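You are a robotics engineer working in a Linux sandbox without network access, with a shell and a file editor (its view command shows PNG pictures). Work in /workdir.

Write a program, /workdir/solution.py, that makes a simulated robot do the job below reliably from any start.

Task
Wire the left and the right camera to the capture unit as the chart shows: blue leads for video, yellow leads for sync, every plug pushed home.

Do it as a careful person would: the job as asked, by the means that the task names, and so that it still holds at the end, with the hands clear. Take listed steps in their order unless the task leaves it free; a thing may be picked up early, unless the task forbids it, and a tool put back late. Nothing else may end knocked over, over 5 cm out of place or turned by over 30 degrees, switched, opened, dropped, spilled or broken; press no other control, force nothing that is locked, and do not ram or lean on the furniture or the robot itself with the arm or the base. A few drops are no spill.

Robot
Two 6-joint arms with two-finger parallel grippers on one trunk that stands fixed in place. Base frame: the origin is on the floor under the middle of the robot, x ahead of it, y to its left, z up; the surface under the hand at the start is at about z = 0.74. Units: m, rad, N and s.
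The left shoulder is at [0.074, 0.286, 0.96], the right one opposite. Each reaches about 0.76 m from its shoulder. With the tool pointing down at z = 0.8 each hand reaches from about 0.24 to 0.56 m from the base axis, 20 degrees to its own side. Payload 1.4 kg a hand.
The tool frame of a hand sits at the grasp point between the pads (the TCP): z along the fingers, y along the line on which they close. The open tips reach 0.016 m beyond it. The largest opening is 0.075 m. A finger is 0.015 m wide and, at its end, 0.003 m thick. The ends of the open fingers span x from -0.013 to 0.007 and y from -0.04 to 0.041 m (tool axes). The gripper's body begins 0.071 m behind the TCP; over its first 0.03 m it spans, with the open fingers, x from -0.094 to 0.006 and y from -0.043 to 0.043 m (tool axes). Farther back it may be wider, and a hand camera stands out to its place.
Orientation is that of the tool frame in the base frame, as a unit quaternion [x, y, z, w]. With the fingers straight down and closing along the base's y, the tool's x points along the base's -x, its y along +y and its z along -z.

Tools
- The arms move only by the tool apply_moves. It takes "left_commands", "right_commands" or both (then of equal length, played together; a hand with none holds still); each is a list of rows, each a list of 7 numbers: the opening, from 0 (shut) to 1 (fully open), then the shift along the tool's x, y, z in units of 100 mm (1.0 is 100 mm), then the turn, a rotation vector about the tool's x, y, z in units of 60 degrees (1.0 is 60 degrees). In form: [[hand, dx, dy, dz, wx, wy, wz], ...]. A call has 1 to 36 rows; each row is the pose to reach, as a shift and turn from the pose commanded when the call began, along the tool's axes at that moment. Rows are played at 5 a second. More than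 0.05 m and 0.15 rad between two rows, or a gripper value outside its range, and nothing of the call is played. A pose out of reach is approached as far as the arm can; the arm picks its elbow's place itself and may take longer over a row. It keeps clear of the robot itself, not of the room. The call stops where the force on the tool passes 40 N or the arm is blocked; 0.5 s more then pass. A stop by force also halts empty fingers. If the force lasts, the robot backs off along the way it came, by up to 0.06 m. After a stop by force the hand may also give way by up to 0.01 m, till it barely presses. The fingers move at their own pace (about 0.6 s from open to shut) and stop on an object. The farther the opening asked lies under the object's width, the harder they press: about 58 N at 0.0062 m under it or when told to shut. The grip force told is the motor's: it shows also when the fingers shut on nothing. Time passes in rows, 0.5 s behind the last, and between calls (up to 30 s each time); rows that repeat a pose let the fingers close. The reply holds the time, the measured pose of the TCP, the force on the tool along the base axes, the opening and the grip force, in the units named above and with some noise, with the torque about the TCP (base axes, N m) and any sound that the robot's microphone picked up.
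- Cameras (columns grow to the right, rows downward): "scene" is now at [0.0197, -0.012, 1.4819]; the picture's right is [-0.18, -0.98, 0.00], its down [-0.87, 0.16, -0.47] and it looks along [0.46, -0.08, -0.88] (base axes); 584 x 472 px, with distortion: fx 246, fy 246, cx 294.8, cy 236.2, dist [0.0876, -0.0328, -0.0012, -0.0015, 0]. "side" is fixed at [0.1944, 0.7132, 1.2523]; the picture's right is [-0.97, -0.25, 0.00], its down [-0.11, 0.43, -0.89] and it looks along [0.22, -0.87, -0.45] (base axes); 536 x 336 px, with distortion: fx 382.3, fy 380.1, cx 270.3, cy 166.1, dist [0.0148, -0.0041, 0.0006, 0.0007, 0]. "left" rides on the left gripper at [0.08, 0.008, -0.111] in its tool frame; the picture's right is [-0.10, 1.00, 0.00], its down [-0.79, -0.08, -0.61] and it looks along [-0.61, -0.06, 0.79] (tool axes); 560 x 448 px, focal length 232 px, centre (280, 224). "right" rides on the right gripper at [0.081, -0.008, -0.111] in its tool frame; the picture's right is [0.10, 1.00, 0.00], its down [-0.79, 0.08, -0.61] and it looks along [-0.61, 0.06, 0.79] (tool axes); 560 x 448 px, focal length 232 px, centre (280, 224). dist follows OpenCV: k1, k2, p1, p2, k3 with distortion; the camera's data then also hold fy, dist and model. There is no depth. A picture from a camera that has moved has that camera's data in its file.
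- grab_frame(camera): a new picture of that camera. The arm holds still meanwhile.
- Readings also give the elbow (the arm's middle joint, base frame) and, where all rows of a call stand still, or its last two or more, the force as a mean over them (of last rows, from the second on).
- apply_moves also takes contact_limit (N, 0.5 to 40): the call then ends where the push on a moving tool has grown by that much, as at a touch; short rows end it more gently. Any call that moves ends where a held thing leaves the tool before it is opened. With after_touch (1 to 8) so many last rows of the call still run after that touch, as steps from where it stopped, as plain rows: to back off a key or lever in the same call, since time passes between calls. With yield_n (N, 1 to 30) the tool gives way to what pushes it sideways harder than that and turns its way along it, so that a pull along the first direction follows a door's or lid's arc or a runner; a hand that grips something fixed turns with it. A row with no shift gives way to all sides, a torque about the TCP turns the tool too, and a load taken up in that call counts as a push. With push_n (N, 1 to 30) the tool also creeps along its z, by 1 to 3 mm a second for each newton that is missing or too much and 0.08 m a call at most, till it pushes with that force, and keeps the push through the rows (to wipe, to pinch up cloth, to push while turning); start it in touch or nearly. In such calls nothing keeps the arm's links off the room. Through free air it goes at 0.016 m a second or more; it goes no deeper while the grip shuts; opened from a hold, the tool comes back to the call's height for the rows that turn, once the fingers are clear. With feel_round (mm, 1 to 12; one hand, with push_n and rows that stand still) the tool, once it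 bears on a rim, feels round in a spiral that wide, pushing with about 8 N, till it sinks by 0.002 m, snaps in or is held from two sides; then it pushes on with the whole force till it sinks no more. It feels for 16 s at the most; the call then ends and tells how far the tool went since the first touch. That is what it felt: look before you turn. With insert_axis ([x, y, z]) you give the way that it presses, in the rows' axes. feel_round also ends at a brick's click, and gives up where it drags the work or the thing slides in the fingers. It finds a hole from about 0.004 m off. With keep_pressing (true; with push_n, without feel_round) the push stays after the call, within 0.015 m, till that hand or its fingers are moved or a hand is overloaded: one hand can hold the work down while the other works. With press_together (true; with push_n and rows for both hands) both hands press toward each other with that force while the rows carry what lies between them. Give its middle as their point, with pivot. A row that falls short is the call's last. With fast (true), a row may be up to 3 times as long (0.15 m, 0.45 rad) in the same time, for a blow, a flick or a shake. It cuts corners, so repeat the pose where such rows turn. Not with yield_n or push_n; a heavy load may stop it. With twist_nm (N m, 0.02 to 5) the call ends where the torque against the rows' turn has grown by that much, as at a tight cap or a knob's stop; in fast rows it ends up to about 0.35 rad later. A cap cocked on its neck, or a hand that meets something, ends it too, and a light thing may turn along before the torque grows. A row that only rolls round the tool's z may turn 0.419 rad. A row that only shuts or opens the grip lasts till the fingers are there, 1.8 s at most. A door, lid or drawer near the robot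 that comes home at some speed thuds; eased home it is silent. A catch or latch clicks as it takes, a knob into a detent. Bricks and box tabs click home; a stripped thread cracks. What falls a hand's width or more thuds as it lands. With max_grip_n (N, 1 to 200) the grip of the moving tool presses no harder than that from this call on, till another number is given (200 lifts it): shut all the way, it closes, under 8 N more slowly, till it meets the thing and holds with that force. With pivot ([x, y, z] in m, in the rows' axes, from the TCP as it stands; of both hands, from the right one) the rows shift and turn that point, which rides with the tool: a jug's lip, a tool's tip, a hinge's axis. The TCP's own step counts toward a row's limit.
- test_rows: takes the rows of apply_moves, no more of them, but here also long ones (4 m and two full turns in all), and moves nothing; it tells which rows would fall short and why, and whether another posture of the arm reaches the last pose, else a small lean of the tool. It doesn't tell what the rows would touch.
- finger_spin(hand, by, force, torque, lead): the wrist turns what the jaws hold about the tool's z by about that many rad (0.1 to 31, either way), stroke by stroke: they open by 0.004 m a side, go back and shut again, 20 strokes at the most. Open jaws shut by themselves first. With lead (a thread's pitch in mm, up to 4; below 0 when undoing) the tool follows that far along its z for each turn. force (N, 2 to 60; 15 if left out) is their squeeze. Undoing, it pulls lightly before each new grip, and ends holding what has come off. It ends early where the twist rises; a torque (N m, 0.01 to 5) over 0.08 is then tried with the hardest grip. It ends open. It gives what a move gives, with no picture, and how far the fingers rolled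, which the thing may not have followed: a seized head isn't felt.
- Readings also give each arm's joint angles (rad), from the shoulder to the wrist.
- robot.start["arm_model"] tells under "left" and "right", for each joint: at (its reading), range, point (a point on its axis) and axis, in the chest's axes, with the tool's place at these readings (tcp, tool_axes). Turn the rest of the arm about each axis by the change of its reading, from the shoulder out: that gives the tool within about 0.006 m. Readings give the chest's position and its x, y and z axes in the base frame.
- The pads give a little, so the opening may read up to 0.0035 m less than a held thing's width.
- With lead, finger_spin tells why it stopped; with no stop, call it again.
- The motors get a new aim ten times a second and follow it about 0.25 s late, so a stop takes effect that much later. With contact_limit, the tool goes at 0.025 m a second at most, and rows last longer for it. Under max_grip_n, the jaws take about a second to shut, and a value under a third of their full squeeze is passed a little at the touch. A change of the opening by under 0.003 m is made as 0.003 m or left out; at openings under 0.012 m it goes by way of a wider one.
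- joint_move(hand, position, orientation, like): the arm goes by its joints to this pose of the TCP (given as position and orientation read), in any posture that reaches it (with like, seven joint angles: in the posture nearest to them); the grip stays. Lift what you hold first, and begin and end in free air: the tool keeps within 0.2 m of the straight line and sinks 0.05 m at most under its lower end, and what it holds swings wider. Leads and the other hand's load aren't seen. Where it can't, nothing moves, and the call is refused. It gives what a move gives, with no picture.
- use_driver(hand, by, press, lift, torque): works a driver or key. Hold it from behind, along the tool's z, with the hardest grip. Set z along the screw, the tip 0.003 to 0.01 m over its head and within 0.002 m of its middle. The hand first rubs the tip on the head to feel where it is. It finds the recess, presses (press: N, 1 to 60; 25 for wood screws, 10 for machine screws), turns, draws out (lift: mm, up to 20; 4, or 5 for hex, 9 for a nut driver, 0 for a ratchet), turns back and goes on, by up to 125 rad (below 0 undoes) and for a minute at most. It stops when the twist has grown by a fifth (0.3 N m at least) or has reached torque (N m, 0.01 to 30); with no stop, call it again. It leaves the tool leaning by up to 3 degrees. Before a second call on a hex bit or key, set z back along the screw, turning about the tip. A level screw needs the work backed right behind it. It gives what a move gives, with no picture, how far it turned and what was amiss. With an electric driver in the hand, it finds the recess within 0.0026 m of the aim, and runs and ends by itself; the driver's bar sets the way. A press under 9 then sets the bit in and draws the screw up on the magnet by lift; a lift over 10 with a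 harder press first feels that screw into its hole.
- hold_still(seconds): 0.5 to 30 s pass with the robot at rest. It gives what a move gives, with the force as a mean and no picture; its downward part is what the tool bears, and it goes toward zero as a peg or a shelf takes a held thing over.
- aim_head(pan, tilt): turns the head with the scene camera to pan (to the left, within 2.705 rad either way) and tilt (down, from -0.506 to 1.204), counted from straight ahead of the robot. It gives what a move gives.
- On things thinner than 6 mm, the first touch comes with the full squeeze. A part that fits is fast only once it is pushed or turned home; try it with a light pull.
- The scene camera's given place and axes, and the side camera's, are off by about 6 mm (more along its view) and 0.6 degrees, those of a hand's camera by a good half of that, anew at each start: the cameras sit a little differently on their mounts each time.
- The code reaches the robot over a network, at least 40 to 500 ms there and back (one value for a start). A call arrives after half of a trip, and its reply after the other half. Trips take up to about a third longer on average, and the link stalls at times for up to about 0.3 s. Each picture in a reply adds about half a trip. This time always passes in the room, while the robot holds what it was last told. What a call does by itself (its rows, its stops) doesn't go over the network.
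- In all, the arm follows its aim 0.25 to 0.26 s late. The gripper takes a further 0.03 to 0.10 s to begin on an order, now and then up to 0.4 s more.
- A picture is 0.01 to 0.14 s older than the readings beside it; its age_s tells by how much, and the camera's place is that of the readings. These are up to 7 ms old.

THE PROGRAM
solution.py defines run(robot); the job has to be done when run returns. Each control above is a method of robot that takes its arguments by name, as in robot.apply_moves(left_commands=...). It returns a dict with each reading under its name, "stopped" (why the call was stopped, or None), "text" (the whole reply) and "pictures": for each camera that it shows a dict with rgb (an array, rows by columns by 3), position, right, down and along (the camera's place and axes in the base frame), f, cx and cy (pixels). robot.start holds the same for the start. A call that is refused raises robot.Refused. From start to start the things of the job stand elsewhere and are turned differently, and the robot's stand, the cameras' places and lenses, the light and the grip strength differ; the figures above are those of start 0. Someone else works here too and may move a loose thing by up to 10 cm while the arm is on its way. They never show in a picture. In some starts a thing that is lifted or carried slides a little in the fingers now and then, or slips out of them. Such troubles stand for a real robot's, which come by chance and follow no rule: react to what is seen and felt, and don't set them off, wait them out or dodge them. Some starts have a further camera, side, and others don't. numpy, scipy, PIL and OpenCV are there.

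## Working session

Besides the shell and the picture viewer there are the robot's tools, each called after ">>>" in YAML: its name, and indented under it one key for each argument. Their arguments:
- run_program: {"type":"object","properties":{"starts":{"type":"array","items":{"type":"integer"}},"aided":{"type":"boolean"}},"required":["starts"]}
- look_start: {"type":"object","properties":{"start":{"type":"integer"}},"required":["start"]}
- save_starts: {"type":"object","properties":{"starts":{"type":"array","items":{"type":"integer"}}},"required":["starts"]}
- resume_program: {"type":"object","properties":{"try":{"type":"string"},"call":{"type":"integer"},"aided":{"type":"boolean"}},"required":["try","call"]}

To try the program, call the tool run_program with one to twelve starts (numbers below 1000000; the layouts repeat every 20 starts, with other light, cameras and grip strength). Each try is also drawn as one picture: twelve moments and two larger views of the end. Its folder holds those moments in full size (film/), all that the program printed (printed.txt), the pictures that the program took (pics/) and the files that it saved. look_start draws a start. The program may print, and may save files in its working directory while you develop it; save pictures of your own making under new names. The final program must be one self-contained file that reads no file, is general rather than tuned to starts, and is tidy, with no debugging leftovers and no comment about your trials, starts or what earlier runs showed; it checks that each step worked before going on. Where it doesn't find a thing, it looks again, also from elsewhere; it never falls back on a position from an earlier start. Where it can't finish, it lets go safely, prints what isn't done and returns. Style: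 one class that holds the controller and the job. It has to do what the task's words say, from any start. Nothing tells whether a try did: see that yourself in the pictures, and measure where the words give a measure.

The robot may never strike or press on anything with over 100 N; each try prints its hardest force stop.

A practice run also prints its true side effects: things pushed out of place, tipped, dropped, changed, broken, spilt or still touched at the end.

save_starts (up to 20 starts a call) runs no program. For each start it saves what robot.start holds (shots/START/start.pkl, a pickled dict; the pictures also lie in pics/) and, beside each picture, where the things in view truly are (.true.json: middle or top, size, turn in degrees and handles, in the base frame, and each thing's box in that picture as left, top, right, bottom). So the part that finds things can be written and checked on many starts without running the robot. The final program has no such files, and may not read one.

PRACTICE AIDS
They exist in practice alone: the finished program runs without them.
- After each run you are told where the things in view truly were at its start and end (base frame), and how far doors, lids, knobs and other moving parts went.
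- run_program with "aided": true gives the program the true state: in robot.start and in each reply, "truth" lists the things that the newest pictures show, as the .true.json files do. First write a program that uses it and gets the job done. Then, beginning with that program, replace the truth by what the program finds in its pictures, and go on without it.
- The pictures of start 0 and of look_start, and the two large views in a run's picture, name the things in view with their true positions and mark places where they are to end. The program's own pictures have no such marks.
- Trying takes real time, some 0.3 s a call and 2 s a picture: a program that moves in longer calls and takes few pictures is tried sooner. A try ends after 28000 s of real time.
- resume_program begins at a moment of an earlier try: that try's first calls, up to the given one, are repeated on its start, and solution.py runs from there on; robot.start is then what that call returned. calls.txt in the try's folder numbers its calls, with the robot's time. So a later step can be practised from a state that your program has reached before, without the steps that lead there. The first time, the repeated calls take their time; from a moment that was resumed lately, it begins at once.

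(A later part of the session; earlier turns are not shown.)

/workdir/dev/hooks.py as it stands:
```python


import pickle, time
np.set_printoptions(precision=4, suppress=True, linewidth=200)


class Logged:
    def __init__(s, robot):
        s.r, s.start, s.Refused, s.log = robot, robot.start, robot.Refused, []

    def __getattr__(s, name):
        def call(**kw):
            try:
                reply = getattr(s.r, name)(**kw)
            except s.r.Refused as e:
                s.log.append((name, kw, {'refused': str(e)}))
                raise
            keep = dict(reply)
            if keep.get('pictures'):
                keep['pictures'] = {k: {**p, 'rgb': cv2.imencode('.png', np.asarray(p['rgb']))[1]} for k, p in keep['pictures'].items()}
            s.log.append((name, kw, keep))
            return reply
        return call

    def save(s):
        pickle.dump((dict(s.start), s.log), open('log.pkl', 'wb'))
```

```bash
cd /workdir; ls; ls src dev; cat build.sh; wc -l src/*.py dev/*.py
```

```text
build.sh
dev
pics
runs
shots
solution.py
src
start0
view
dev:
E.pkl
E2.pkl
a1.py
a2.py
a3.py
a4.py
a5.py
a6.py
a7.py
a8.py
ba.py
ba2.py
base.py
base2.py
cache0.pkl
cache1.pkl
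cache10.pkl
cache11.pkl
cache12.pkl
cache13.pkl
cache14.pkl
cache15.pkl
cache16.pkl
cache17.pkl
cache18.pkl
cache19.pkl
cache2.pkl
cache3.pkl
cache4.pkl
cache5.pkl
cache6.pkl
cache7.pkl
cache8.pkl
cache9.pkl
hooks.py
lib.py
logs.py
mont.py
t1.py
t2.py
t3.py
t4.py
t5.py
vis0.py
x_pick.py
x_survey.py
x_tol.py

src:
p1_geometry.py
p2_vision.py
p3_leads.py
p5_motion.py
#!/bin/bash
cd /workdir
cat src/p[1-8]_*.py > dev/lib.py
if [ -n "$1" ]; then cat dev/lib.py dev/hooks.py dev/$1.py > solution.py; else cat src/p[1-9]_*.py > solution.py; fi
python -c "import ast;ast.parse(open('solution.py').read())"
   221 src/p1_geometry.py
   251 src/p2_vision.py
   119 src/p3_leads.py
   213 src/p5_motion.py
    13 dev/a1.py
    44 dev/a2.py
    40 dev/a3.py
    22 dev/a4.py
    15 dev/a5.py
    19 dev/a6.py
    16 dev/a7.py
    32 dev/a8.py
    88 dev/ba.py
    34 dev/ba2.py
    55 dev/base.py
    70 dev/base2.py
    26 dev/hooks.py
   804 dev/lib.py
    24 dev/logs.py
    18 dev/mont.py
    28 dev/t1.py
    17 dev/t2.py
    24 dev/t3.py
    30 dev/t4.py
    24 dev/t5.py
    12 dev/vis0.py
    71 dev/x_pick.py
    18 dev/x_survey.py
    89 dev/x_tol.py
  2437 total
```

```bash
cd /workdir; cat src/p1_geometry.py
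```

```text
"""Wire a stereo pair of cameras to its capture unit with four patch leads.

All seeing is done with the two hand cameras. The rig (unit and cameras) is the
reference: every picture that shows it also calibrates the arm that took it.
The joints are soft and sticky, so moves and pushes are planned joint by joint.
"""
from types import SimpleNamespace as Record

import cv2
import numpy as np

X, Y, Z = np.eye(3)
HANDS = ("left", "right")
SIDE = {"left": 1, "right": -1}
TABLE = 0.74
FULL_OPENING = 0.075


# ---------------------------------------------------------------- geometry

def rotation(vector):
    return cv2.Rodrigues(np.asarray(vector, float))[0]


def rotation_vector(matrix):
    axis = np.array([matrix[2, 1] - matrix[1, 2], matrix[0, 2] - matrix[2, 0],
                     matrix[1, 0] - matrix[0, 1]]) / 2
    sine = np.linalg.norm(axis)
    return axis * np.arctan2(sine, (np.trace(matrix) - 1) / 2) / max(sine, 1e-12)


def frame(place=(0, 0, 0), axes=np.eye(3)):
    pose = np.eye(4)
    pose[:3, :3], pose[:3, 3] = axes, place
    return pose


def squared_up(axes):
    u, _, vt = np.linalg.svd(axes)
    return u @ vt


def quaternion_axes(quaternion):
    vector, w = np.array(quaternion[:3], float), quaternion[3]
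    sine = np.linalg.norm(vector)
    return rotation(vector * 2 * np.arctan2(sine, w) / max(sine, 1e-12))


def twist(step):
    """The pose that a small shift and rotation vector lead to."""
    return frame(step[:3], rotation(step[3:]))


def untwist(pose):
    return np.r_[pose[:3, 3], rotation_vector(pose[:3, :3])]


def inverse(pose):
    return frame(-pose[:3, :3].T @ pose[:3, 3], pose[:3, :3].T)


def carry(pose, points):
    return np.asarray(points) @ pose[:3, :3].T + pose[:3, 3]


def shifted(pose, shift):
    return frame(pose[:3, 3] + shift, pose[:3, :3])


def pose_gap(start, end):
    """Shift and rotation vector from one pose to another, in the outer axes."""
    return np.r_[end[:3, 3] - start[:3, 3], rotation_vector(end[:3, :3] @ start[:3, :3].T)]


def heading(pose):
    return np.arctan2(pose[1, 0], pose[0, 0])


def wrapped(angle):
    return (angle + np.pi) % (2 * np.pi) - np.pi


def level_pose(place, yaw):
    return frame(place, rotation(Z * yaw))


def hand_pose(place, yaw, lean):
    """A tool pose whose fingers point down, leaning forward toward yaw."""
    return frame(place, rotation(Z * yaw) @ rotation(-Y * lean) @ np.diag([-1.0, 1.0, -1.0]))


def hand_yaw(pose):
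    return np.arctan2(-pose[0, 1], pose[1, 1])


def spread(shift, degrees):
    """Covariance of a pose from its uncertainty in metres and in degrees."""
    return np.diag(np.r_[np.ones(3) * shift, np.radians(np.ones(3) * degrees)] ** 2)


# ---------------------------------------------------------------- one arm

MOVING_JOINTS = [0, 1, 3, 4, 5, 6]
STIFFNESS = np.array([80.0, 80.0, 80.0, 10.0, 10.0, 10.0])   # N m / rad
STICTION = np.array([5, 21, 17, 19, 16, 12]) / 1000          # rad that a joint trails its aim
BACKLASH = np.array([3.0, 1.5, 0.0, 0.0, 3.0, 1.7]) / 1000
# What is calibrated: joint zeros, sag, the arm's base and the camera's mount.
CALIBRATION_SPREAD = np.r_[[0.035] * 6, [0.04] * 3, 0.02, 0.02, 0.008, 0.02, 0.02, 0.05,
                           [0.0015] * 3, [0.006] * 3]
MODEL_NOISE = spread(0.0004, 0.12)


def nominal_mount(hand):
    along = np.array([-0.6092, -0.0595 * SIDE[hand], 0.7908])
    right = np.array([-0.0975 * SIDE[hand], 0.9952, 0.0])
    return frame((0.080, 0.008 * SIDE[hand], -0.111),
                 squared_up(np.column_stack([right, np.cross(along, right), along])))


def new_arm(start, hand):
    model = start["arm_model"][hand]
    chest = np.array(start["chest position"])
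    axes = np.array(model["axis"])[MOVING_JOINTS]
    zero = np.array(model["at"])[MOVING_JOINTS]
    tool = frame(model["tcp"] + chest, squared_up(np.array(model["tool_axes"]).T))
    return Record(
        hand=hand, zero=zero, tool=tool, limits=np.array(model["range"])[MOVING_JOINTS],
        points=np.array(model["point"])[MOVING_JOINTS] + chest, axes=axes / np.linalg.norm(axes, axis=1)[:, None],
        mount=nominal_mount(hand),
        calibration=np.zeros(len(CALIBRATION_SPREAD)), covariance=np.diag(CALIBRATION_SPREAD ** 2),
        sightings=[], trim=np.eye(4), q=zero.copy(), aim=zero.copy(), slack=np.zeros(6),
        trail=np.array([-STICTION, STICTION]), opening=1.0, width=FULL_OPENING, force=np.zeros(3),
        gains=np.ones(3))


def forward(arm, q):
    """The tool's pose by the motors, and its Jacobian."""
    pose, axes, points = np.eye(4), np.empty((6, 3)), np.empty((6, 3))
    for i, angle in enumerate(q - arm.zero):
        axes[i], points[i] = pose[:3, :3] @ arm.axes[i], carry(pose, arm.points[i])
        turn = rotation(arm.axes[i] * angle)
        pose = pose @ frame(arm.points[i] - turn @ arm.points[i], turn)
    pose = pose @ arm.tool
    return pose, np.vstack([np.cross(axes, pose[:3, 3] - points).T, axes.T])


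def modelled_camera(arm, q, calibration):
    """Where the hand's camera is at these angles of the links."""
    q = q + calibration[:6]
    q[1:4] += calibration[6:9] * forward(arm, q)[1][2, 1:4]
    base = frame(arm.points[0]) @ twist(calibration[9:15]) @ frame(-arm.points[0])
    return base @ forward(arm, q)[0] @ arm.mount @ twist(calibration[15:])


def true_camera(arm, q=None):
    """The model's camera, trimmed by the newest picture. The links lag the motors by the gears' slack."""
    return modelled_camera(arm, arm.q - arm.slack if q is None else q, arm.calibration) @ arm.trim


def true_tool(arm, q=None):
    return true_camera(arm, q) @ inverse(arm.mount)


def solve_joints(arm, pose, q=None):
    """Joint angles, near q if given, that truly give this tool pose, or None."""
    if q is None:
        toward, sense = pose[:3, 3] - arm.points[0], arm.axes[0, 2]
        bearing = np.arctan2(toward[1], toward[0])
        q = [sense * bearing, 0.6, 1.6, 0.6, np.pi / 2, sense * wrapped(bearing - hand_yaw(pose))]
    q = np.array(q)
    for _ in range(25):
        error = pose_gap(true_tool(arm, q), pose)
        if np.abs(error).max() < 3e-5:
            return q
        jacobian = forward(arm, q)[1]
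        step = np.linalg.solve(jacobian.T @ jacobian + 1e-5 * np.eye(6), jacobian.T @ error)
        q += step / max(1.0, np.abs(step).max() / 0.4)
    return None


def joint_margin(arm, q):
    """How far the nearest joint is from its limit, or the elbow from being straight."""
    if q is None:
        return -1.0
    return min((q - arm.limits[:, 0]).min(), (arm.limits[:, 1] - q).min(), q[2] - 0.45)


def note_joints(arm, q, pose):
    """Take up a reading of the motors, refined with the more finely read pose of the tool."""
    reckoned, jacobian = forward(arm, q)
    weighted = jacobian.T / np.r_[[0.00015] * 3, [0.001] * 3] ** 2
    q = q + np.linalg.solve(weighted @ jacobian + np.eye(6) / 0.0008 ** 2, weighted @ pose_gap(reckoned, pose))
    arm.slack, arm.q = np.clip(arm.slack + q - arm.q, -BACKLASH, BACKLASH), q


def calibration_jacobian(arm, q):
    back = inverse(modelled_camera(arm, q, arm.calibration))
    return np.array([untwist(back @ modelled_camera(arm, q, arm.calibration + 1e-5 * unit)) / 1e-5
                     for unit in np.eye(len(arm.calibration))]).T


def camera_covariance(arm):
    jacobian = calibration_jacobian(arm, arm.q - arm.slack)
    return jacobian @ arm.covariance @ jacobian.T + MODEL_NOISE


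def calibrate(arm, camera, information):
    """Fit the arm's model to all places at which its camera was seen to be, this one included."""
    q = arm.q - arm.slack
    weight = information - information @ np.linalg.solve(np.linalg.inv(MODEL_NOISE) + information, information)
    arm.sightings.append(Record(q=q, camera=camera, weight=weight, jacobian=calibration_jacobian(arm, q)))
    for tolerance in (1e9, 60.0, 20.0, 20.0):
        normal = np.diag(CALIBRATION_SPREAD ** -2)
        pull = -normal @ arm.calibration
        for seen in arm.sightings:
            error = untwist(inverse(modelled_camera(arm, seen.q, arm.calibration)) @ seen.camera)
            weighted = seen.jacobian.T @ seen.weight / (1 + error @ seen.weight @ error / tolerance)
            normal, pull = normal + weighted @ seen.jacobian, pull + weighted @ error
        arm.covariance = np.linalg.inv(normal)
        arm.calibration = arm.calibration + arm.covariance @ pull
    arm.trim = inverse(modelled_camera(arm, q, arm.calibration)) @ camera
```

```bash
cd /workdir; cat src/p2_vision.py
```

```text
# ---------------------------------------------------------------- pictures

BLUE, YELLOW, LIGHT, DARK, NOT_GREEN, THIN_LINE = range(6)
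CHANNELS = np.array([[-1, 0, 1], [0.5, 0.5, -1], [1 / 3] * 3, [-1 / 3] * 3, [0.5, -1, 0.5], [1 / 3] * 3], np.float32)
TABLE_COLOUR = np.array([105, 121, 106])
FINGER_TIP = np.array([0.006, 0.0, 0.016])    # the fingers' rear corner, lowest when the hand leans
# A finger's outer rear edge and its inner front edge: x, y beyond half the opening, z.
FINGER_BACK = np.array([[6, 2.77, 16.44], [6, 4.14, 9], [6, 7.62, -10.48], [6, 23.57, -48.75], [6, 23.73, -60]]) / 1000
FINGER_FRONT = np.array([[-5, 0.03, 16], [-20, 0.27, 0], [-45, 2.32, -26]]) / 1000


def new_view(picture, gains=1.0):
    rgb = np.asarray(picture["rgb"], np.float32)[..., :3] * np.float32(gains)
    return Record(rgb=rgb, f=picture["f"], centre=np.array([picture["cx"], picture["cy"]]) - 0.5,
                  channels=np.ascontiguousarray(np.vstack(np.moveaxis(rgb @ CHANNELS.T, 2, 0))),
                  size=np.array(rgb.shape[1::-1]), hidden=np.zeros(rgb.shape[:2], np.uint8), pose=None)


def project(view, points):
    """Pixels of points given in the camera's frame."""
    return points[..., :2] / np.maximum(points[..., 2:], 1e-3) * view.f + view.centre


def pixels(view, points):
    return project(view, carry(inverse(view.pose), points))


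def sample(image, uv, interpolation=cv2.INTER_LINEAR):
    uv = np.clip(uv, -10, 30000).astype(np.float32)
    return cv2.remap(image, uv[..., 0], uv[..., 1], interpolation)


def in_sight(view, uv, border=5):
    inside = ((uv >= border) & (uv < view.size - 1 - border)).all(-1)
    spot = np.where(inside[..., None], uv, 0).round().astype(int)
    return inside & (view.hidden[spot[..., 1], spot[..., 0]] == 0)


def colour_gains(view):
    """Gains that give the table its usual green, and so undo the camera's colour cast."""
    uv = pixels(view, np.stack(np.meshgrid(np.arange(0.24, 0.5, 0.01), np.arange(-0.45, 0.45, 0.01), [TABLE]), -1))
    columns, rows = uv[in_sight(view, uv)].astype(int).T
    return TABLE_COLOUR / np.median(view.rgb[rows, columns], axis=0)


def fill_hull(mask, uv):
    hull = cv2.convexHull(np.clip(uv * 16, -1e5, 1e5).astype(np.int32))
    cv2.fillConvexPoly(mask, hull, 1, shift=4)


def finger_line(line, side, width):
    return (line + Y * width / 2) * [1, side, 1]


def gripper_mask(view, mount, width):
    mask = np.zeros_like(view.hidden)
    parts = [[(x, y, z) for x in (0.004, -0.09) for y in (-0.044, 0.044) for z in (-0.066, -0.09)],
             [(x, y, z) for x in (-0.015, -0.07) for y in (-0.033, 0.033) for z in (-0.08, -0.17)]]
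    for side in (1, -1):
        back, front = finger_line(FINGER_BACK, side, width), finger_line(FINGER_FRONT, side, width)
        inner = finger_line(FINGER_BACK * [1, 0, 1], side, width)
        parts += [[*back[:3], *inner[:3], *front[:2]], [*back[2:], *inner[2:], *front[1:]],
                  finger_line(np.array([(x, y, z) for x in (0.007, -0.05) for y in (-width / 2, 0.026)
                                        for z in (-0.059, -0.066)]), side, width)]
    for part in parts:
        fill_hull(mask, project(view, carry(inverse(mount), part)))
    return mask


def grown(mask, radius):
    return cv2.dilate(mask, cv2.getStructuringElement(cv2.MORPH_ELLIPSE, (2 * radius + 1,) * 2))


def find_edges(view, uv, normals, channel, reach):
    """How far along each normal the picture's edge lies, and whether there is one."""
    steps = np.arange(-reach - 2.5, reach + 2.51, 0.25)
    profile = 0
    for aside in (-0.7, 0, 0.7):
        spots = uv[:, None] + steps[:, None] * normals[:, None] + aside * normals[:, None, ::-1] * [-1, 1]
        spots = np.clip(spots, 1, view.size - 3)
        spots[..., 1] += view.size[1] * channel[:, None]
        profile = profile + sample(view.channels, spots, cv2.INTER_CUBIC) / 3
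    k = np.arange(-10, 11) * 0.25
    step_kernel = k * np.exp(-k ** 2)
    line_kernel = (1 - 2 * k ** 2) * np.exp(-k ** 2)
    windows = np.lib.stride_tricks.sliding_window_view(profile, len(k), axis=1)
    answer = np.where(channel[:, None] == THIN_LINE, windows @ (2 * line_kernel / np.abs(line_kernel).sum()),
                      windows @ (2 * step_kernel / np.abs(step_kernel).sum()))
    steps = steps[11:-11]
    before, middle, after = answer[:, :-2], answer[:, 1:-1], answer[:, 2:]
    peaks = (middle >= before) & (middle > after)
    best = np.arange(len(uv)), (peaks * middle * np.exp(-0.5 * (steps / reach) ** 2)).argmax(1)
    a, b, c = before[best], middle[best], after[best]
    return steps[best[1]] + 0.125 * (a - c) / np.minimum(a - 2 * b + c, -1e-6), peaks[best] & (b > 5)


def fit_outline(view, outline, guess, covariance, reaches, start=np.zeros(6)):
    """Move a model, posed in the camera's frame, onto the picture's edges.

    outline(pose) gives its edge points, their inward normals in the picture and their channels.
    """
    prior, step = np.linalg.inv(covariance), start.copy()
    fit = Record(pose=guess, step=step, information=np.zeros((6, 6)), hits=0, share=0.0)
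    for reach in reaches:
        pose = guess @ twist(step)
        points, normals, channel = outline(pose)
        seen = carry(pose, points)
        uv = project(view, seen)
        keep = in_sight(view, uv) & (seen[:, 2] > 0.02)
        if keep.sum() < 8:
            return fit
        points, normals, channel, seen, uv = points[keep], normals[keep], channel[keep], seen[keep], uv[keep]
        offset, found = find_edges(view, uv, normals, channel, reach)
        pull = np.c_[normals, -(normals * seen[:, :2]).sum(1) / seen[:, 2]] * view.f / seen[:, 2:] @ pose[:3, :3]
        jacobian = np.c_[pull, np.cross(points, pull)]
        change = np.zeros(6)
        for tolerance in reach * np.array([1.0, 0.5, 0.3, 0.2, 0.2]):
            weighted = jacobian.T * found / (1 + ((offset - jacobian @ change) / tolerance) ** 2) / 0.5 ** 2
            change = np.linalg.solve(weighted @ jacobian + prior, weighted @ offset - prior @ step)
        step = untwist(twist(step) @ twist(change))
    good = found & (np.abs(offset - jacobian @ change) < 0.6)
    return Record(pose=guess @ twist(step), step=step, information=weighted @ jacobian,
                  hits=int(good.sum()), share=float(good.mean()), uv=uv, good=good)


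def edge(start, end, inward, facing, channel, count):
    """Rows of point, direction, inward direction, the face's normal and channel."""
    start, end = np.array(start, float), np.array(end, float)
    points = start + ((np.arange(count) + 0.5) / count)[:, None] * (end - start)
    rest = np.r_[(end - start) / np.linalg.norm(end - start), inward, facing, channel]
    return np.hstack([points, np.tile(rest, (count, 1))])


def rectangle(middle, up, half_width, half_height, channel, long_count, short_count):
    wide, high, facing = Y * half_width, up * half_height, np.cross(up, Y)
    return np.vstack([rows for s in (1, -1) for rows in (
        edge(middle + s * high - 0.85 * wide, middle + s * high + 0.85 * wide, -s * up, facing, channel, long_count),
        edge(middle + s * wide - 0.7 * high, middle + s * wide + 0.7 * high, -s * Y, facing, channel, short_count))])


def circle(middle, radius, channel):
    out = np.array([np.cos(a) * Y + np.sin(a) * Z for a in np.arange(8) * np.pi / 4])
    return np.hstack([middle + radius * out, np.cross(X, out), -out, np.tile(np.r_[-X, channel], (8, 1))])


def edges_outline(view, edges, placed=np.eye(4)):
    """The outline, for fit_outline, of a table of edges that is placed in the fitted frame."""
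    points = carry(placed, edges[:, :3])
    along, inward, facing = (edges[:, k:k + 3] @ placed[:3, :3].T for k in (3, 6, 9))
    channel = edges[:, 12].astype(int)

    def outline(pose):
        sight = inverse(pose)[:3, 3] - points
        front = (sight * facing).sum(1) / np.linalg.norm(sight, axis=1) > np.where(channel >= DARK, 0.05, 0.25)
        uv, ahead, inside = (project(view, carry(pose, points + 1e-4 * way)) for way in (0, along, inward))
        normals = (ahead - uv)[:, ::-1] * [-1, 1]
        normals *= (np.sign((normals * (inside - uv)).sum(1)) / (np.linalg.norm(normals, axis=1) + 1e-12))[:, None]
        return points[front], normals[front], channel[front]
    return outline


def finger_edges(width):
    rows = []
    for side in (1, -1):
        back, front = finger_line(FINGER_BACK, side, width), finger_line(FINGER_FRONT, side, width)
        rows += [edge(a, b, -side * Y, X, DARK, n) for a, b, n in zip(back, back[1:], (4, 6, 20, 10))]
        rows += [edge(a, b, side * Y, X, DARK, 10) for a, b in zip(front, front[1:])]
        rows.append(edge(back[0] - side * 0.0004 * Y, back[0] - side * 0.0012 * Y, -Z, X, DARK, 5))
    return np.vstack(rows)


# ---------------------------------------------------------------- the rig
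# Its frame lies on the table under the middle of the unit's face; x points into the sockets.

VIDEO, SYNC = BLUE, YELLOW
KIND_NAME = {VIDEO: "video", SYNC: "sync"}
UNIT_HEIGHT, CAMERA_HEIGHT, CAMERA_OFFSET = 0.055, 0.060, 0.240


def socket_place(device, hand, kind):
    """The socket for one camera's video or sync, on that camera or on the unit."""
    if device == "unit":
        return np.array([0, (0.052 if kind == VIDEO else -0.052) + 0.026 * SIDE[hand], UNIT_HEIGHT])
    return np.array([0, CAMERA_OFFSET * SIDE[hand] + (0.018 if kind == VIDEO else -0.018), CAMERA_HEIGHT])


def rig_edges():
    rows = [rectangle(Z * (UNIT_HEIGHT - 0.037), Z, 0.055, 0.0055, DARK, 20, 3)]
    for hand in HANDS:
        for kind in (VIDEO, SYNC):
            unit, camera = socket_place("unit", hand, kind), socket_place("camera", hand, kind)
            rows += [rectangle(unit + Z * 0.021, Z, 0.021, 0.005, kind, 10, 3),
                     rectangle(unit + [0.01856, 0, 0.03545], X, 0.0232, 0.0087, kind, 8, 3),
                     rectangle(camera + Z * 0.0201, Z, 0.01475, 0.0052, kind, 8, 3)]
            if kind == VIDEO:
                rows += [rectangle(unit, Z, 0.00655, 0.0045, DARK, 4, 3),
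                         rectangle(camera, Z, 0.0068, 0.0049, THIN_LINE, 4, 3)]
            else:
                rows += [circle(unit, 0.0021, DARK), circle(camera, 0.0025, THIN_LINE)]
        middle = np.array([0, CAMERA_OFFSET * SIDE[hand], CAMERA_HEIGHT])
        rows += [rectangle(middle + [0.0305, 0, 0.0306], X, 0.02825, 0.0116, LIGHT, 10, 5),
                 edge(middle + [0.001, -0.031, -0.0189], middle + [0.001, 0.031, -0.0189], Z, -X, DARK, 14)]
        for s in (1, -1):
            rows += [edge(middle + [0.002, s * 0.0357, -0.015], middle + [0.002, s * 0.0357, 0.026], -s * Y, -s * Y, DARK, 8),
                     edge(middle + [0.004, s * 0.0357, -0.0189], middle + [0.062, s * 0.0357, -0.0189], Z, s * Y, DARK, 10)]
    return np.vstack(rows)


RIG_EDGES = rig_edges()


def colour_maps(view, blur):
    """How blue and how yellow each pixel is, whatever its brightness."""
    rgb = cv2.GaussianBlur(view.rgb, (0, 0), blur)
    red, green, blue = np.moveaxis(rgb / (rgb.sum(2, keepdims=True) + 45), 2, 0)
    return blue - (red + green) / 2, np.minimum(red, green) - blue


def rig_guesses(view, tilt, count):
    """Places of the rig at which its coloured labels best match the picture, if the camera is off by this tilt."""
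    blue, yellow = colour_maps(view, 1.2)
    tint = np.clip(blue, 0, 0.12) - np.clip(yellow - 0.05, 0, 0.12)
    tint = np.where(view.hidden, 0, tint).astype(np.float32)
    marks, weights = [], []
    for hand in HANDS:
        for kind in (VIDEO, SYNC):
            unit, camera = socket_place("unit", hand, kind), socket_place("camera", hand, kind)
            sign = 1 if kind == VIDEO else -1
            for aside in (-Y, Y):
                marks += [unit + Z * 0.021 + 0.014 * aside, unit + [0.0186, 0, 0.035] + 0.014 * aside,
                          unit + 0.014 * aside, unit + [0.045, 0, 0.035] + 0.014 * aside]
                weights += [sign, sign, -sign, -sign]
            marks += [camera + Z * 0.02, camera]
            weights += [sign, -sign]
    xs, ys = np.arange(0.38, 0.72, 0.005), np.arange(-0.3, 0.3, 0.006)
    grid = np.stack(np.meshgrid(xs, ys, [TABLE], indexing="ij"), -1).reshape(-1, 3)
    tilted = frame(view.pose[:3, 3], rotation(tilt)) @ frame(-view.pose[:3, 3])
    guesses = []
    for yaw in np.radians(np.arange(-24, 25, 3)):
        spots = carry(tilted, grid[:, None] + np.array(marks) @ rotation(Z * yaw).T)
        score = sample(tint, pixels(view, spots)) @ weights
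        guesses.append((score.max(), tilted @ level_pose(grid[score.argmax()], yaw)))
    return [pose for _, pose in sorted(guesses, key=lambda guess: -guess[0])[:count]]


def fit_rig(view, rig, covariance, reaches, start=np.zeros(6)):
    """The fit's step is what the rig seems to have moved about the camera."""
    return fit_outline(view, edges_outline(view, RIG_EDGES, inverse(view.pose) @ rig), np.eye(4),
                       covariance, reaches, start)
```

```bash
cd /workdir; cat src/p3_leads.py
```

```text
# ---------------------------------------------------------------- the leads
# A plug's frame lies on its axis at the front of its body; x points to the tip.

BODY_LENGTH, BOOT_LENGTH, NOSE_LENGTH, PLUG_HEIGHT = 0.028, 0.010, 0.013, 0.007
PLUG_WIDTH = {VIDEO: 0.016, SYNC: 0.014}
MAP_CORNER, MAP_STEP, MAP_SHAPE = np.array([0.12, -0.62]), 0.002, (280, 620)
# Boxes in the rig's frame: the unit, the cameras' bodies and their stands.
RIG_BOXES = [np.array([[0, -0.11, 0], [0.15, 0.11, 0.091]])] + [
    np.array(box) + Y * side * CAMERA_OFFSET for side in (1, -1)
    for box in ([[0, -0.036, 0.040], [0.10, 0.036, 0.091]], [[0.0, -0.036, 0], [0.07, 0.036, 0.006]])]


def box_corners(box):
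    return np.stack(np.meshgrid(*np.transpose(box)), -1).reshape(-1, 3)


def map_points(height):
    return np.dstack([np.moveaxis(np.indices(MAP_SHAPE), 0, 2) * MAP_STEP + MAP_CORNER, np.full(MAP_SHAPE, height)])


def map_values(image, points):
    return sample(image, np.atleast_2d((points[..., :2] - MAP_CORNER) / MAP_STEP)[None, ..., ::-1].reshape(
        -1, points.shape[-2], 2)).reshape(points.shape[:-1])


def lead_colours(view):
    """For each kind of lead, how much of each pixel has its colour."""
    blue, yellow = colour_maps(view, 0.6)
    return {VIDEO: np.clip((blue - 0.02) / 0.14, 0, 1), SYNC: np.clip((yellow - 0.05) / 0.14, 0, 1)}


def table_map(views, height):
    """The leads' colours on the table seen from above, each place from the pictures that show it best."""
    points = map_points(TABLE + height)
    total, colours = np.zeros(MAP_SHAPE, np.float32), {VIDEO: 0, SYNC: 0}
    for view in views:
        uv, sight = pixels(view, points), view.pose[:3, 3] - points
        clear = cv2.erode(in_sight(view, uv, 2).astype(np.float32), np.ones((3, 3)))
        weight = clear * cv2.blur(clear, (9, 9)) ** 4 * (0.3 * sight[..., 2] / (sight ** 2).sum(2)) ** 8
        total = total + weight
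        colours = {kind: colours[kind] + weight * sample(tint, uv) for kind, tint in lead_colours(view).items()}
    colours = {kind: (tint / (total + 1e-12)).astype(np.float32) for kind, tint in colours.items()}
    for tint in colours.values():
        wide = cv2.morphologyEx((tint > 0.15).astype(np.uint8), cv2.MORPH_OPEN, np.ones((25, 25)))
        tint[grown(wide, 12) > 0] = 0
    return Record(colours=colours, seen=(total > 1e-7).astype(np.float32))


def patch(back, front, inner, outer):
    """Points of two strips that lie along a plug, mirrored about its axis."""
    across = np.linspace(inner, outer, 3)
    return np.stack(np.meshgrid(np.linspace(back, front, 7), np.r_[across, -across], [0]), -1).reshape(-1, 3)


def plug_guesses(tint):
    """Poses at which a map shows a thick coloured end with a thin tail, the best first."""
    thick = cv2.blur(tint, (5, 5))
    spots = map_points(TABLE + PLUG_HEIGHT)[thick > 0.7]
    if not 0 < len(spots) < 30000:
        return []
    parts = [(patch(-0.011, 0.011, 0.001, 0.0045), 1.0), (patch(-0.036, -0.018, 0, 0.001), 0.4),
             (patch(0.019, 0.030, 0.001, 0.006), -0.7), (patch(-0.040, -0.026, 0.007, 0.011), -0.4),
             (patch(-0.010, 0.010, 0.014, 0.018), -0.3)]
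    yaws = np.radians(np.arange(0, 360, 6))
    scores = np.array([sum(weight * map_values(tint, spots[:, None] + part @ rotation(Z * yaw).T).mean(1)
                           for part, weight in parts) for yaw in yaws])
    guesses = []
    for i in np.argsort(-scores.max(0)):
        if scores[:, i].max() > 0.6 and all(np.linalg.norm(spots[i] - other) > 0.014 for other, _, _ in guesses):
            guesses.append((spots[i], yaws[scores[:, i].argmax()], scores[:, i].max()))
    return [(level_pose(spot, yaw) @ frame(X * BODY_LENGTH / 2), score) for spot, yaw, score in guesses]


def ring(x, radius, count=16):
    angles = np.arange(count) * 2 * np.pi / count
    return np.c_[np.full(count, x), radius * np.cos(angles), radius * np.sin(angles)]


def rounded_box(box, radius):
    core = box_corners(np.array(box) + [[radius], [-radius]])
    out = np.array([way for way in np.ndindex(2, 2, 2) if any(way)]) * 1.0
    out *= radius / np.linalg.norm(out, axis=1)[:, None]
    return np.vstack([corner + out * np.sign(corner - core.mean(0)) for corner in core])


PLUG_BODY = {VIDEO: rounded_box([[-BODY_LENGTH, -0.008, -0.007], [0, 0.008, 0.007]], 0.0015),
             SYNC: np.vstack([ring(0, 0.007, 32), ring(-BODY_LENGTH, 0.007, 32)])}
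PLUG_TAIL = np.vstack([ring(-BODY_LENGTH, 0.0048), ring(-BODY_LENGTH - BOOT_LENGTH, 0.004), ring(-0.06, 0.005)])


def plug_outline(view, kind):
    """The outline, for fit_outline, of a plug's body where the tail does not join it."""
    body = PLUG_BODY[kind]

    def outline(pose):
        uv = project(view, carry(pose, body))
        hull = cv2.convexHull(uv.astype(np.float32), returnPoints=False).ravel()
        hull = np.r_[hull, hull[0]]
        sides = np.diff(uv[hull], axis=0)
        lengths = np.r_[0, np.cumsum(np.linalg.norm(sides, axis=1))]
        along = np.linspace(0, lengths[-1], int(np.clip(lengths[-1] / 1.5, 24, 90)), endpoint=False)
        points = np.column_stack([np.interp(along, lengths, body[hull, k]) for k in range(3)])
        normals = sides[np.searchsorted(lengths, along, "right") - 1][:, ::-1] * [-1, 1]
        normals /= np.linalg.norm(normals, axis=1)[:, None]
        tail = cv2.convexHull(project(view, carry(pose, PLUG_TAIL)).astype(np.float32))
        free = np.array([cv2.pointPolygonTest(tail, spot, True) < -1.0
                         for spot in project(view, carry(pose, points)).tolist()])
        return points[free], normals[free], np.full(free.sum(), kind)
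    return outline


def fit_plug(view, kind, guess, shifts, degrees, reaches):
    """The plug's outline fitted to the picture; the fit's pose is in the base frame."""
    covariance = np.diag(np.r_[shifts, np.radians(degrees)] ** 2)
    fit = fit_outline(view, plug_outline(view, kind), inverse(view.pose) @ guess, covariance, reaches)
    fit.pose = view.pose @ fit.pose
    return fit
```

```bash
cd /workdir; cat src/p5_motion.py
```

```text
# ---------------------------------------------------------------- the job

LEAN = np.radians(35)     # at this lean the fingers' front edge stands upright
TRAVEL_HEIGHT = TABLE + 0.135
ROW_UNITS = np.r_[[0.1] * 3, [np.pi / 3] * 3]


GRIP_BEHIND = 0.021       # from the front of a plug's body back to the fingers' rear corner


def grasp_pose(plug):
    """The hand on a plug that lies on the table, its fingertips on the table too."""
    corner = [*carry(plug, -X * GRIP_BEHIND)[:2], TABLE]
    return hand_pose(corner, heading(plug), LEAN) @ frame(-FINGER_TIP)


class Setback(Exception):
    """A step did not work; the job goes on from a fresh look."""


class Wiring:
    """The controller of both arms and the job that they do."""

    def __init__(self, robot):
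        self.robot = robot
        self.arms = {hand: new_arm(robot.start, hand) for hand in HANDS}
        self.rig = None
        self.leads = []

    # ------------------------------------------------------------ moving

    def note(self, reply):
        for hand, arm in self.arms.items():
            read = frame(reply[hand + "_position"], quaternion_axes(reply[hand + "_orientation"]))
            note_joints(arm, np.array(reply[hand + "_joint angles"])[MOVING_JOINTS], read)
            arm.width, arm.force = reply[hand + "_grip_width"], np.array(reply[hand + "_contact_force"])
        return reply

    def anchor(self, arm):
        """Make the commanded pose known: it becomes the pose that the motors have."""
        aim = np.clip(arm.q, arm.limits[:, 0] + 0.01, arm.limits[:, 1] - 0.01)
        pose = forward(arm, aim)[0]
        turn = rotation_vector(pose[:3, :3] @ rotation(Y * np.pi))
        angle = np.linalg.norm(turn)
        (x, y, z), w = turn * np.sinc(angle / 2 / np.pi) / 2, np.cos(angle / 2)
        self.note(self.robot.joint_move(hand=arm.hand, position=pose[:3, 3].tolist(), orientation=[-z, w, x, -y],
                                        like=np.insert(aim, 2, 0.0).tolist()))
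        arm.aim = aim

    def play(self, arm, aims, pace=0.04, **options):
        """Send the motors' aim through these joint angles; tells whether it got to the end."""
        path = [arm.aim]
        for aim in aims:
            aim = np.clip(aim, arm.limits[:, 0] + 0.002, arm.limits[:, 1] - 0.002)
            speeds = np.array([forward(arm, q)[1] @ (aim - path[-1]) for q in np.linspace(path[-1], aim, 5)])
            rows = max(np.linalg.norm(speeds[:, :3], axis=1).max() / pace,
                       np.linalg.norm(speeds[:, 3:], axis=1).max() / 0.135)
            path += list(np.linspace(path[-1], aim, int(rows) + 2)[1:])
        path = path[1:]
        while path:
            back = inverse(forward(arm, arm.aim)[0])
            steps = [untwist(back @ forward(arm, q)[0]) for q in path[:36]]
            count = next((i for i, step in enumerate(steps) if np.linalg.norm(step[3:]) > 1.6), len(steps))
            rows = [[arm.opening, *(step / ROW_UNITS).tolist()] for step in steps[:count]]
            reply = self.note(self.robot.apply_moves(**{arm.hand + "_commands": rows}, **options))
            if reply["stopped"]:
                self.anchor(arm)
                return False
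            arm.aim, path = path[count - 1], path[count:]
        return True

    def aim_for(self, arm, q, way):
        """The aim that draws the links to q when they come there this way."""
        return q + np.where(way > 0, arm.trail[1] + BACKLASH, arm.trail[0] - BACKLASH)

    def learn_trail(self, arm, way, before):
        """Note how far the joints that were drawn slowly this way stayed behind their aim."""
        stuck = np.sign(way) * (arm.q - before) < 0.0005
        for row, sign in enumerate((-1, 1)):
            trail = sign * np.clip(sign * (arm.aim - arm.q) + 0.002 * stuck, 0.1 * STICTION, STICTION + 0.015)
            arm.trail[row] = np.where(sign * way > 0, trail, arm.trail[row])

    def joints_for(self, arm, pose, near=None):
        q = solve_joints(arm, pose, near)
        if joint_margin(arm, q) < 0:
            raise Setback(f"a pose is out of the {arm.hand} arm's reach")
        return q

    def follow(self, arm, path, pace=0.04, rest=3):
        """Draw the links through these joint angles."""
        aims, last, way = [arm.aim], arm.q - arm.slack, np.zeros(6)
        for q in path:
            moves = np.abs(q - last) > 0.0007
            way = np.where(moves, q - last, way)
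            aims.append(np.where(moves, self.aim_for(arm, q, way), aims[-1]))
            last = np.where(moves, q, last)
        if not self.play(arm, aims[1:] + aims[-1:] * rest, pace):
            raise Setback(f"the {arm.hand} arm was stopped")
        return way

    def line(self, arm, pose, step=0.02):
        """Joint angles along the straight way from here to this pose."""
        start, path = true_tool(arm), [arm.q - arm.slack]
        gap = pose_gap(start, pose)
        for part in np.linspace(0, 1, int(np.linalg.norm(gap[:3]) / step) + 2)[1:]:
            between = frame(start[:3, 3] + part * gap[:3], rotation(part * gap[3:]) @ start[:3, :3])
            path.append(self.joints_for(arm, between, path[-1]))
        return path[1:]

    def glide(self, arm, pose, pace=0.03):
        self.follow(arm, self.line(arm, pose), pace)

    def settle(self, arm, pose, tolerance, tries=5, point=np.zeros(3)):
        """Creep to a near pose, till this point of the tool is within the tolerance of its place."""
        for attempt in range(tries + 1):
            gap = pose_gap(true_tool(arm) @ frame(point), pose @ frame(point))
            self.trace('settle', attempt, gap)
            there = np.linalg.norm(gap[:3]) < tolerance and np.linalg.norm(gap[3:]) < 25 * tolerance
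            if there or attempt == tries:
                return there
            before = arm.q
            self.learn_trail(arm, self.follow(arm, self.line(arm, pose), 0.012), before)

    def trace(self, *a):
        pass

    def travel(self, arm, pose):
        """Go to a pose by way of a height that is clear of everything."""
        arm.trim = np.eye(4)
        here, goal = true_tool(arm), self.joints_for(arm, pose)
        ends = [solve_joints(arm, shifted(end, Z * max(0.0, TRAVEL_HEIGHT - end[2, 3])), q)
                for end, q in ((here, arm.q), (pose, goal))]
        self.follow(arm, [q for q in ends if joint_margin(arm, q) >= 0] + [goal])

    def set_opening(self, arm, width):
        arm.opening = float(np.clip(width / FULL_OPENING, 0, 1))
        self.play(arm, [arm.aim] * 2)

    # ------------------------------------------------------------ looking

    def look(self, arm):
        picture = self.robot.grab_frame(camera=arm.hand)["pictures"][arm.hand]
        view = new_view(picture, arm.gains)
        view.pose, view.hidden = true_camera(arm), grown(gripper_mask(view, arm.mount, arm.width), 4)
        return view

    def measure_mount(self, arm, picture):
        """Find how the camera sits on the hand from the outline of the open fingers."""
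        view = new_view(picture)
        fit = fit_outline(view, edges_outline(view, finger_edges(arm.width)), inverse(nominal_mount(arm.hand)),
                          spread(0.003, 0.35), [10, 8, 5, 3, 2, 2])
        if fit.share > 0.5:
            arm.mount = inverse(fit.pose)
        view.pose, view.hidden = true_camera(arm), grown(gripper_mask(view, arm.mount, arm.width), 8)
        arm.gains = colour_gains(view)
        return fit.share > 0.5

    def search_rig(self, view):
        """Where the rig seems to stand in this picture, found without knowing it beforehand."""
        for roll, pitch in ((0, 0), (1, 0), (-1, 0), (0, 1), (0, -1), (1, 1), (1, -1), (-1, 1), (-1, -1)):
            fits = [(fit_rig(view, guess, spread(0.01, 4), [6, 5, 3, 2, 2]), guess)
                    for guess in rig_guesses(view, np.radians([5.0 * roll, 5.0 * pitch, 0]), 4)]
            fit, guess = max(fits, key=lambda pair: pair[0].hits)
            if fit.hits > 150 and fit.share > 0.65:
                return view.pose @ fit.pose @ inverse(view.pose) @ guess
        return None

    def sight_rig(self, arm, view, start=np.zeros(6)):
        """Correct the arm's model, and the picture's pose, by the rig as the picture shows it."""
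        covariance = camera_covariance(arm)
        blur = view.f * np.sqrt(np.trace(covariance[:3, :3]) / 0.2 ** 2 + np.trace(covariance[3:, 3:]))
        fit = fit_rig(view, self.rig, 2 * covariance, [int(np.clip(2 * blur, 3, 6)), 3, 2, 2], start)
        self.fit = fit
        if fit.hits < 25 or fit.share < 0.45:
            return False
        view.pose = view.pose @ inverse(fit.pose)
        calibrate(arm, view.pose, fit.information)
        return True

    def view_from(self, arm, place, lean, yaw=0.0):
        self.travel(arm, hand_pose(np.multiply(place, [1, SIDE[arm.hand], 1]), np.radians(yaw) * SIDE[arm.hand],
                                   np.radians(lean)))
        return self.look(arm)

    def find_rig(self, arm):
        """Find the rig with this arm's camera and calibrate the arm on it."""
        for place, lean in (((0.42, 0.20, 0.98), 15), ((0.40, 0.16, 0.94), 30), ((0.36, 0.26, 1.02), 20)):
            view = self.view_from(arm, place, lean)
            seen = self.search_rig(view)
            if seen is not None:
                if self.rig is None:
                    self.rig = level_pose([*seen[:2, 3], TABLE], heading(seen))
                if self.sight_rig(arm, view, untwist(inverse(view.pose) @ seen @ inverse(self.rig) @ view.pose)):
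                    return
        raise Setback(f"the {arm.hand} camera does not find the capture unit")

    def hide_rig(self, view):
        for box in RIG_BOXES:
            mask = np.zeros_like(view.hidden)
            fill_hull(mask, pixels(view, carry(self.rig, box_corners(box))))
            view.hidden |= grown(mask, 2)
        return view

    def survey(self):
        views = []
        for arm in self.arms.values():
            for place, lean in (((0.42, 0.20, 0.98), 15), ((0.30, 0.24, 0.99), 0)):
                view = self.view_from(arm, place, lean)
                self.sight_rig(arm, view)
                views.append(self.hide_rig(view))
        return table_map(views, 0.005)
```

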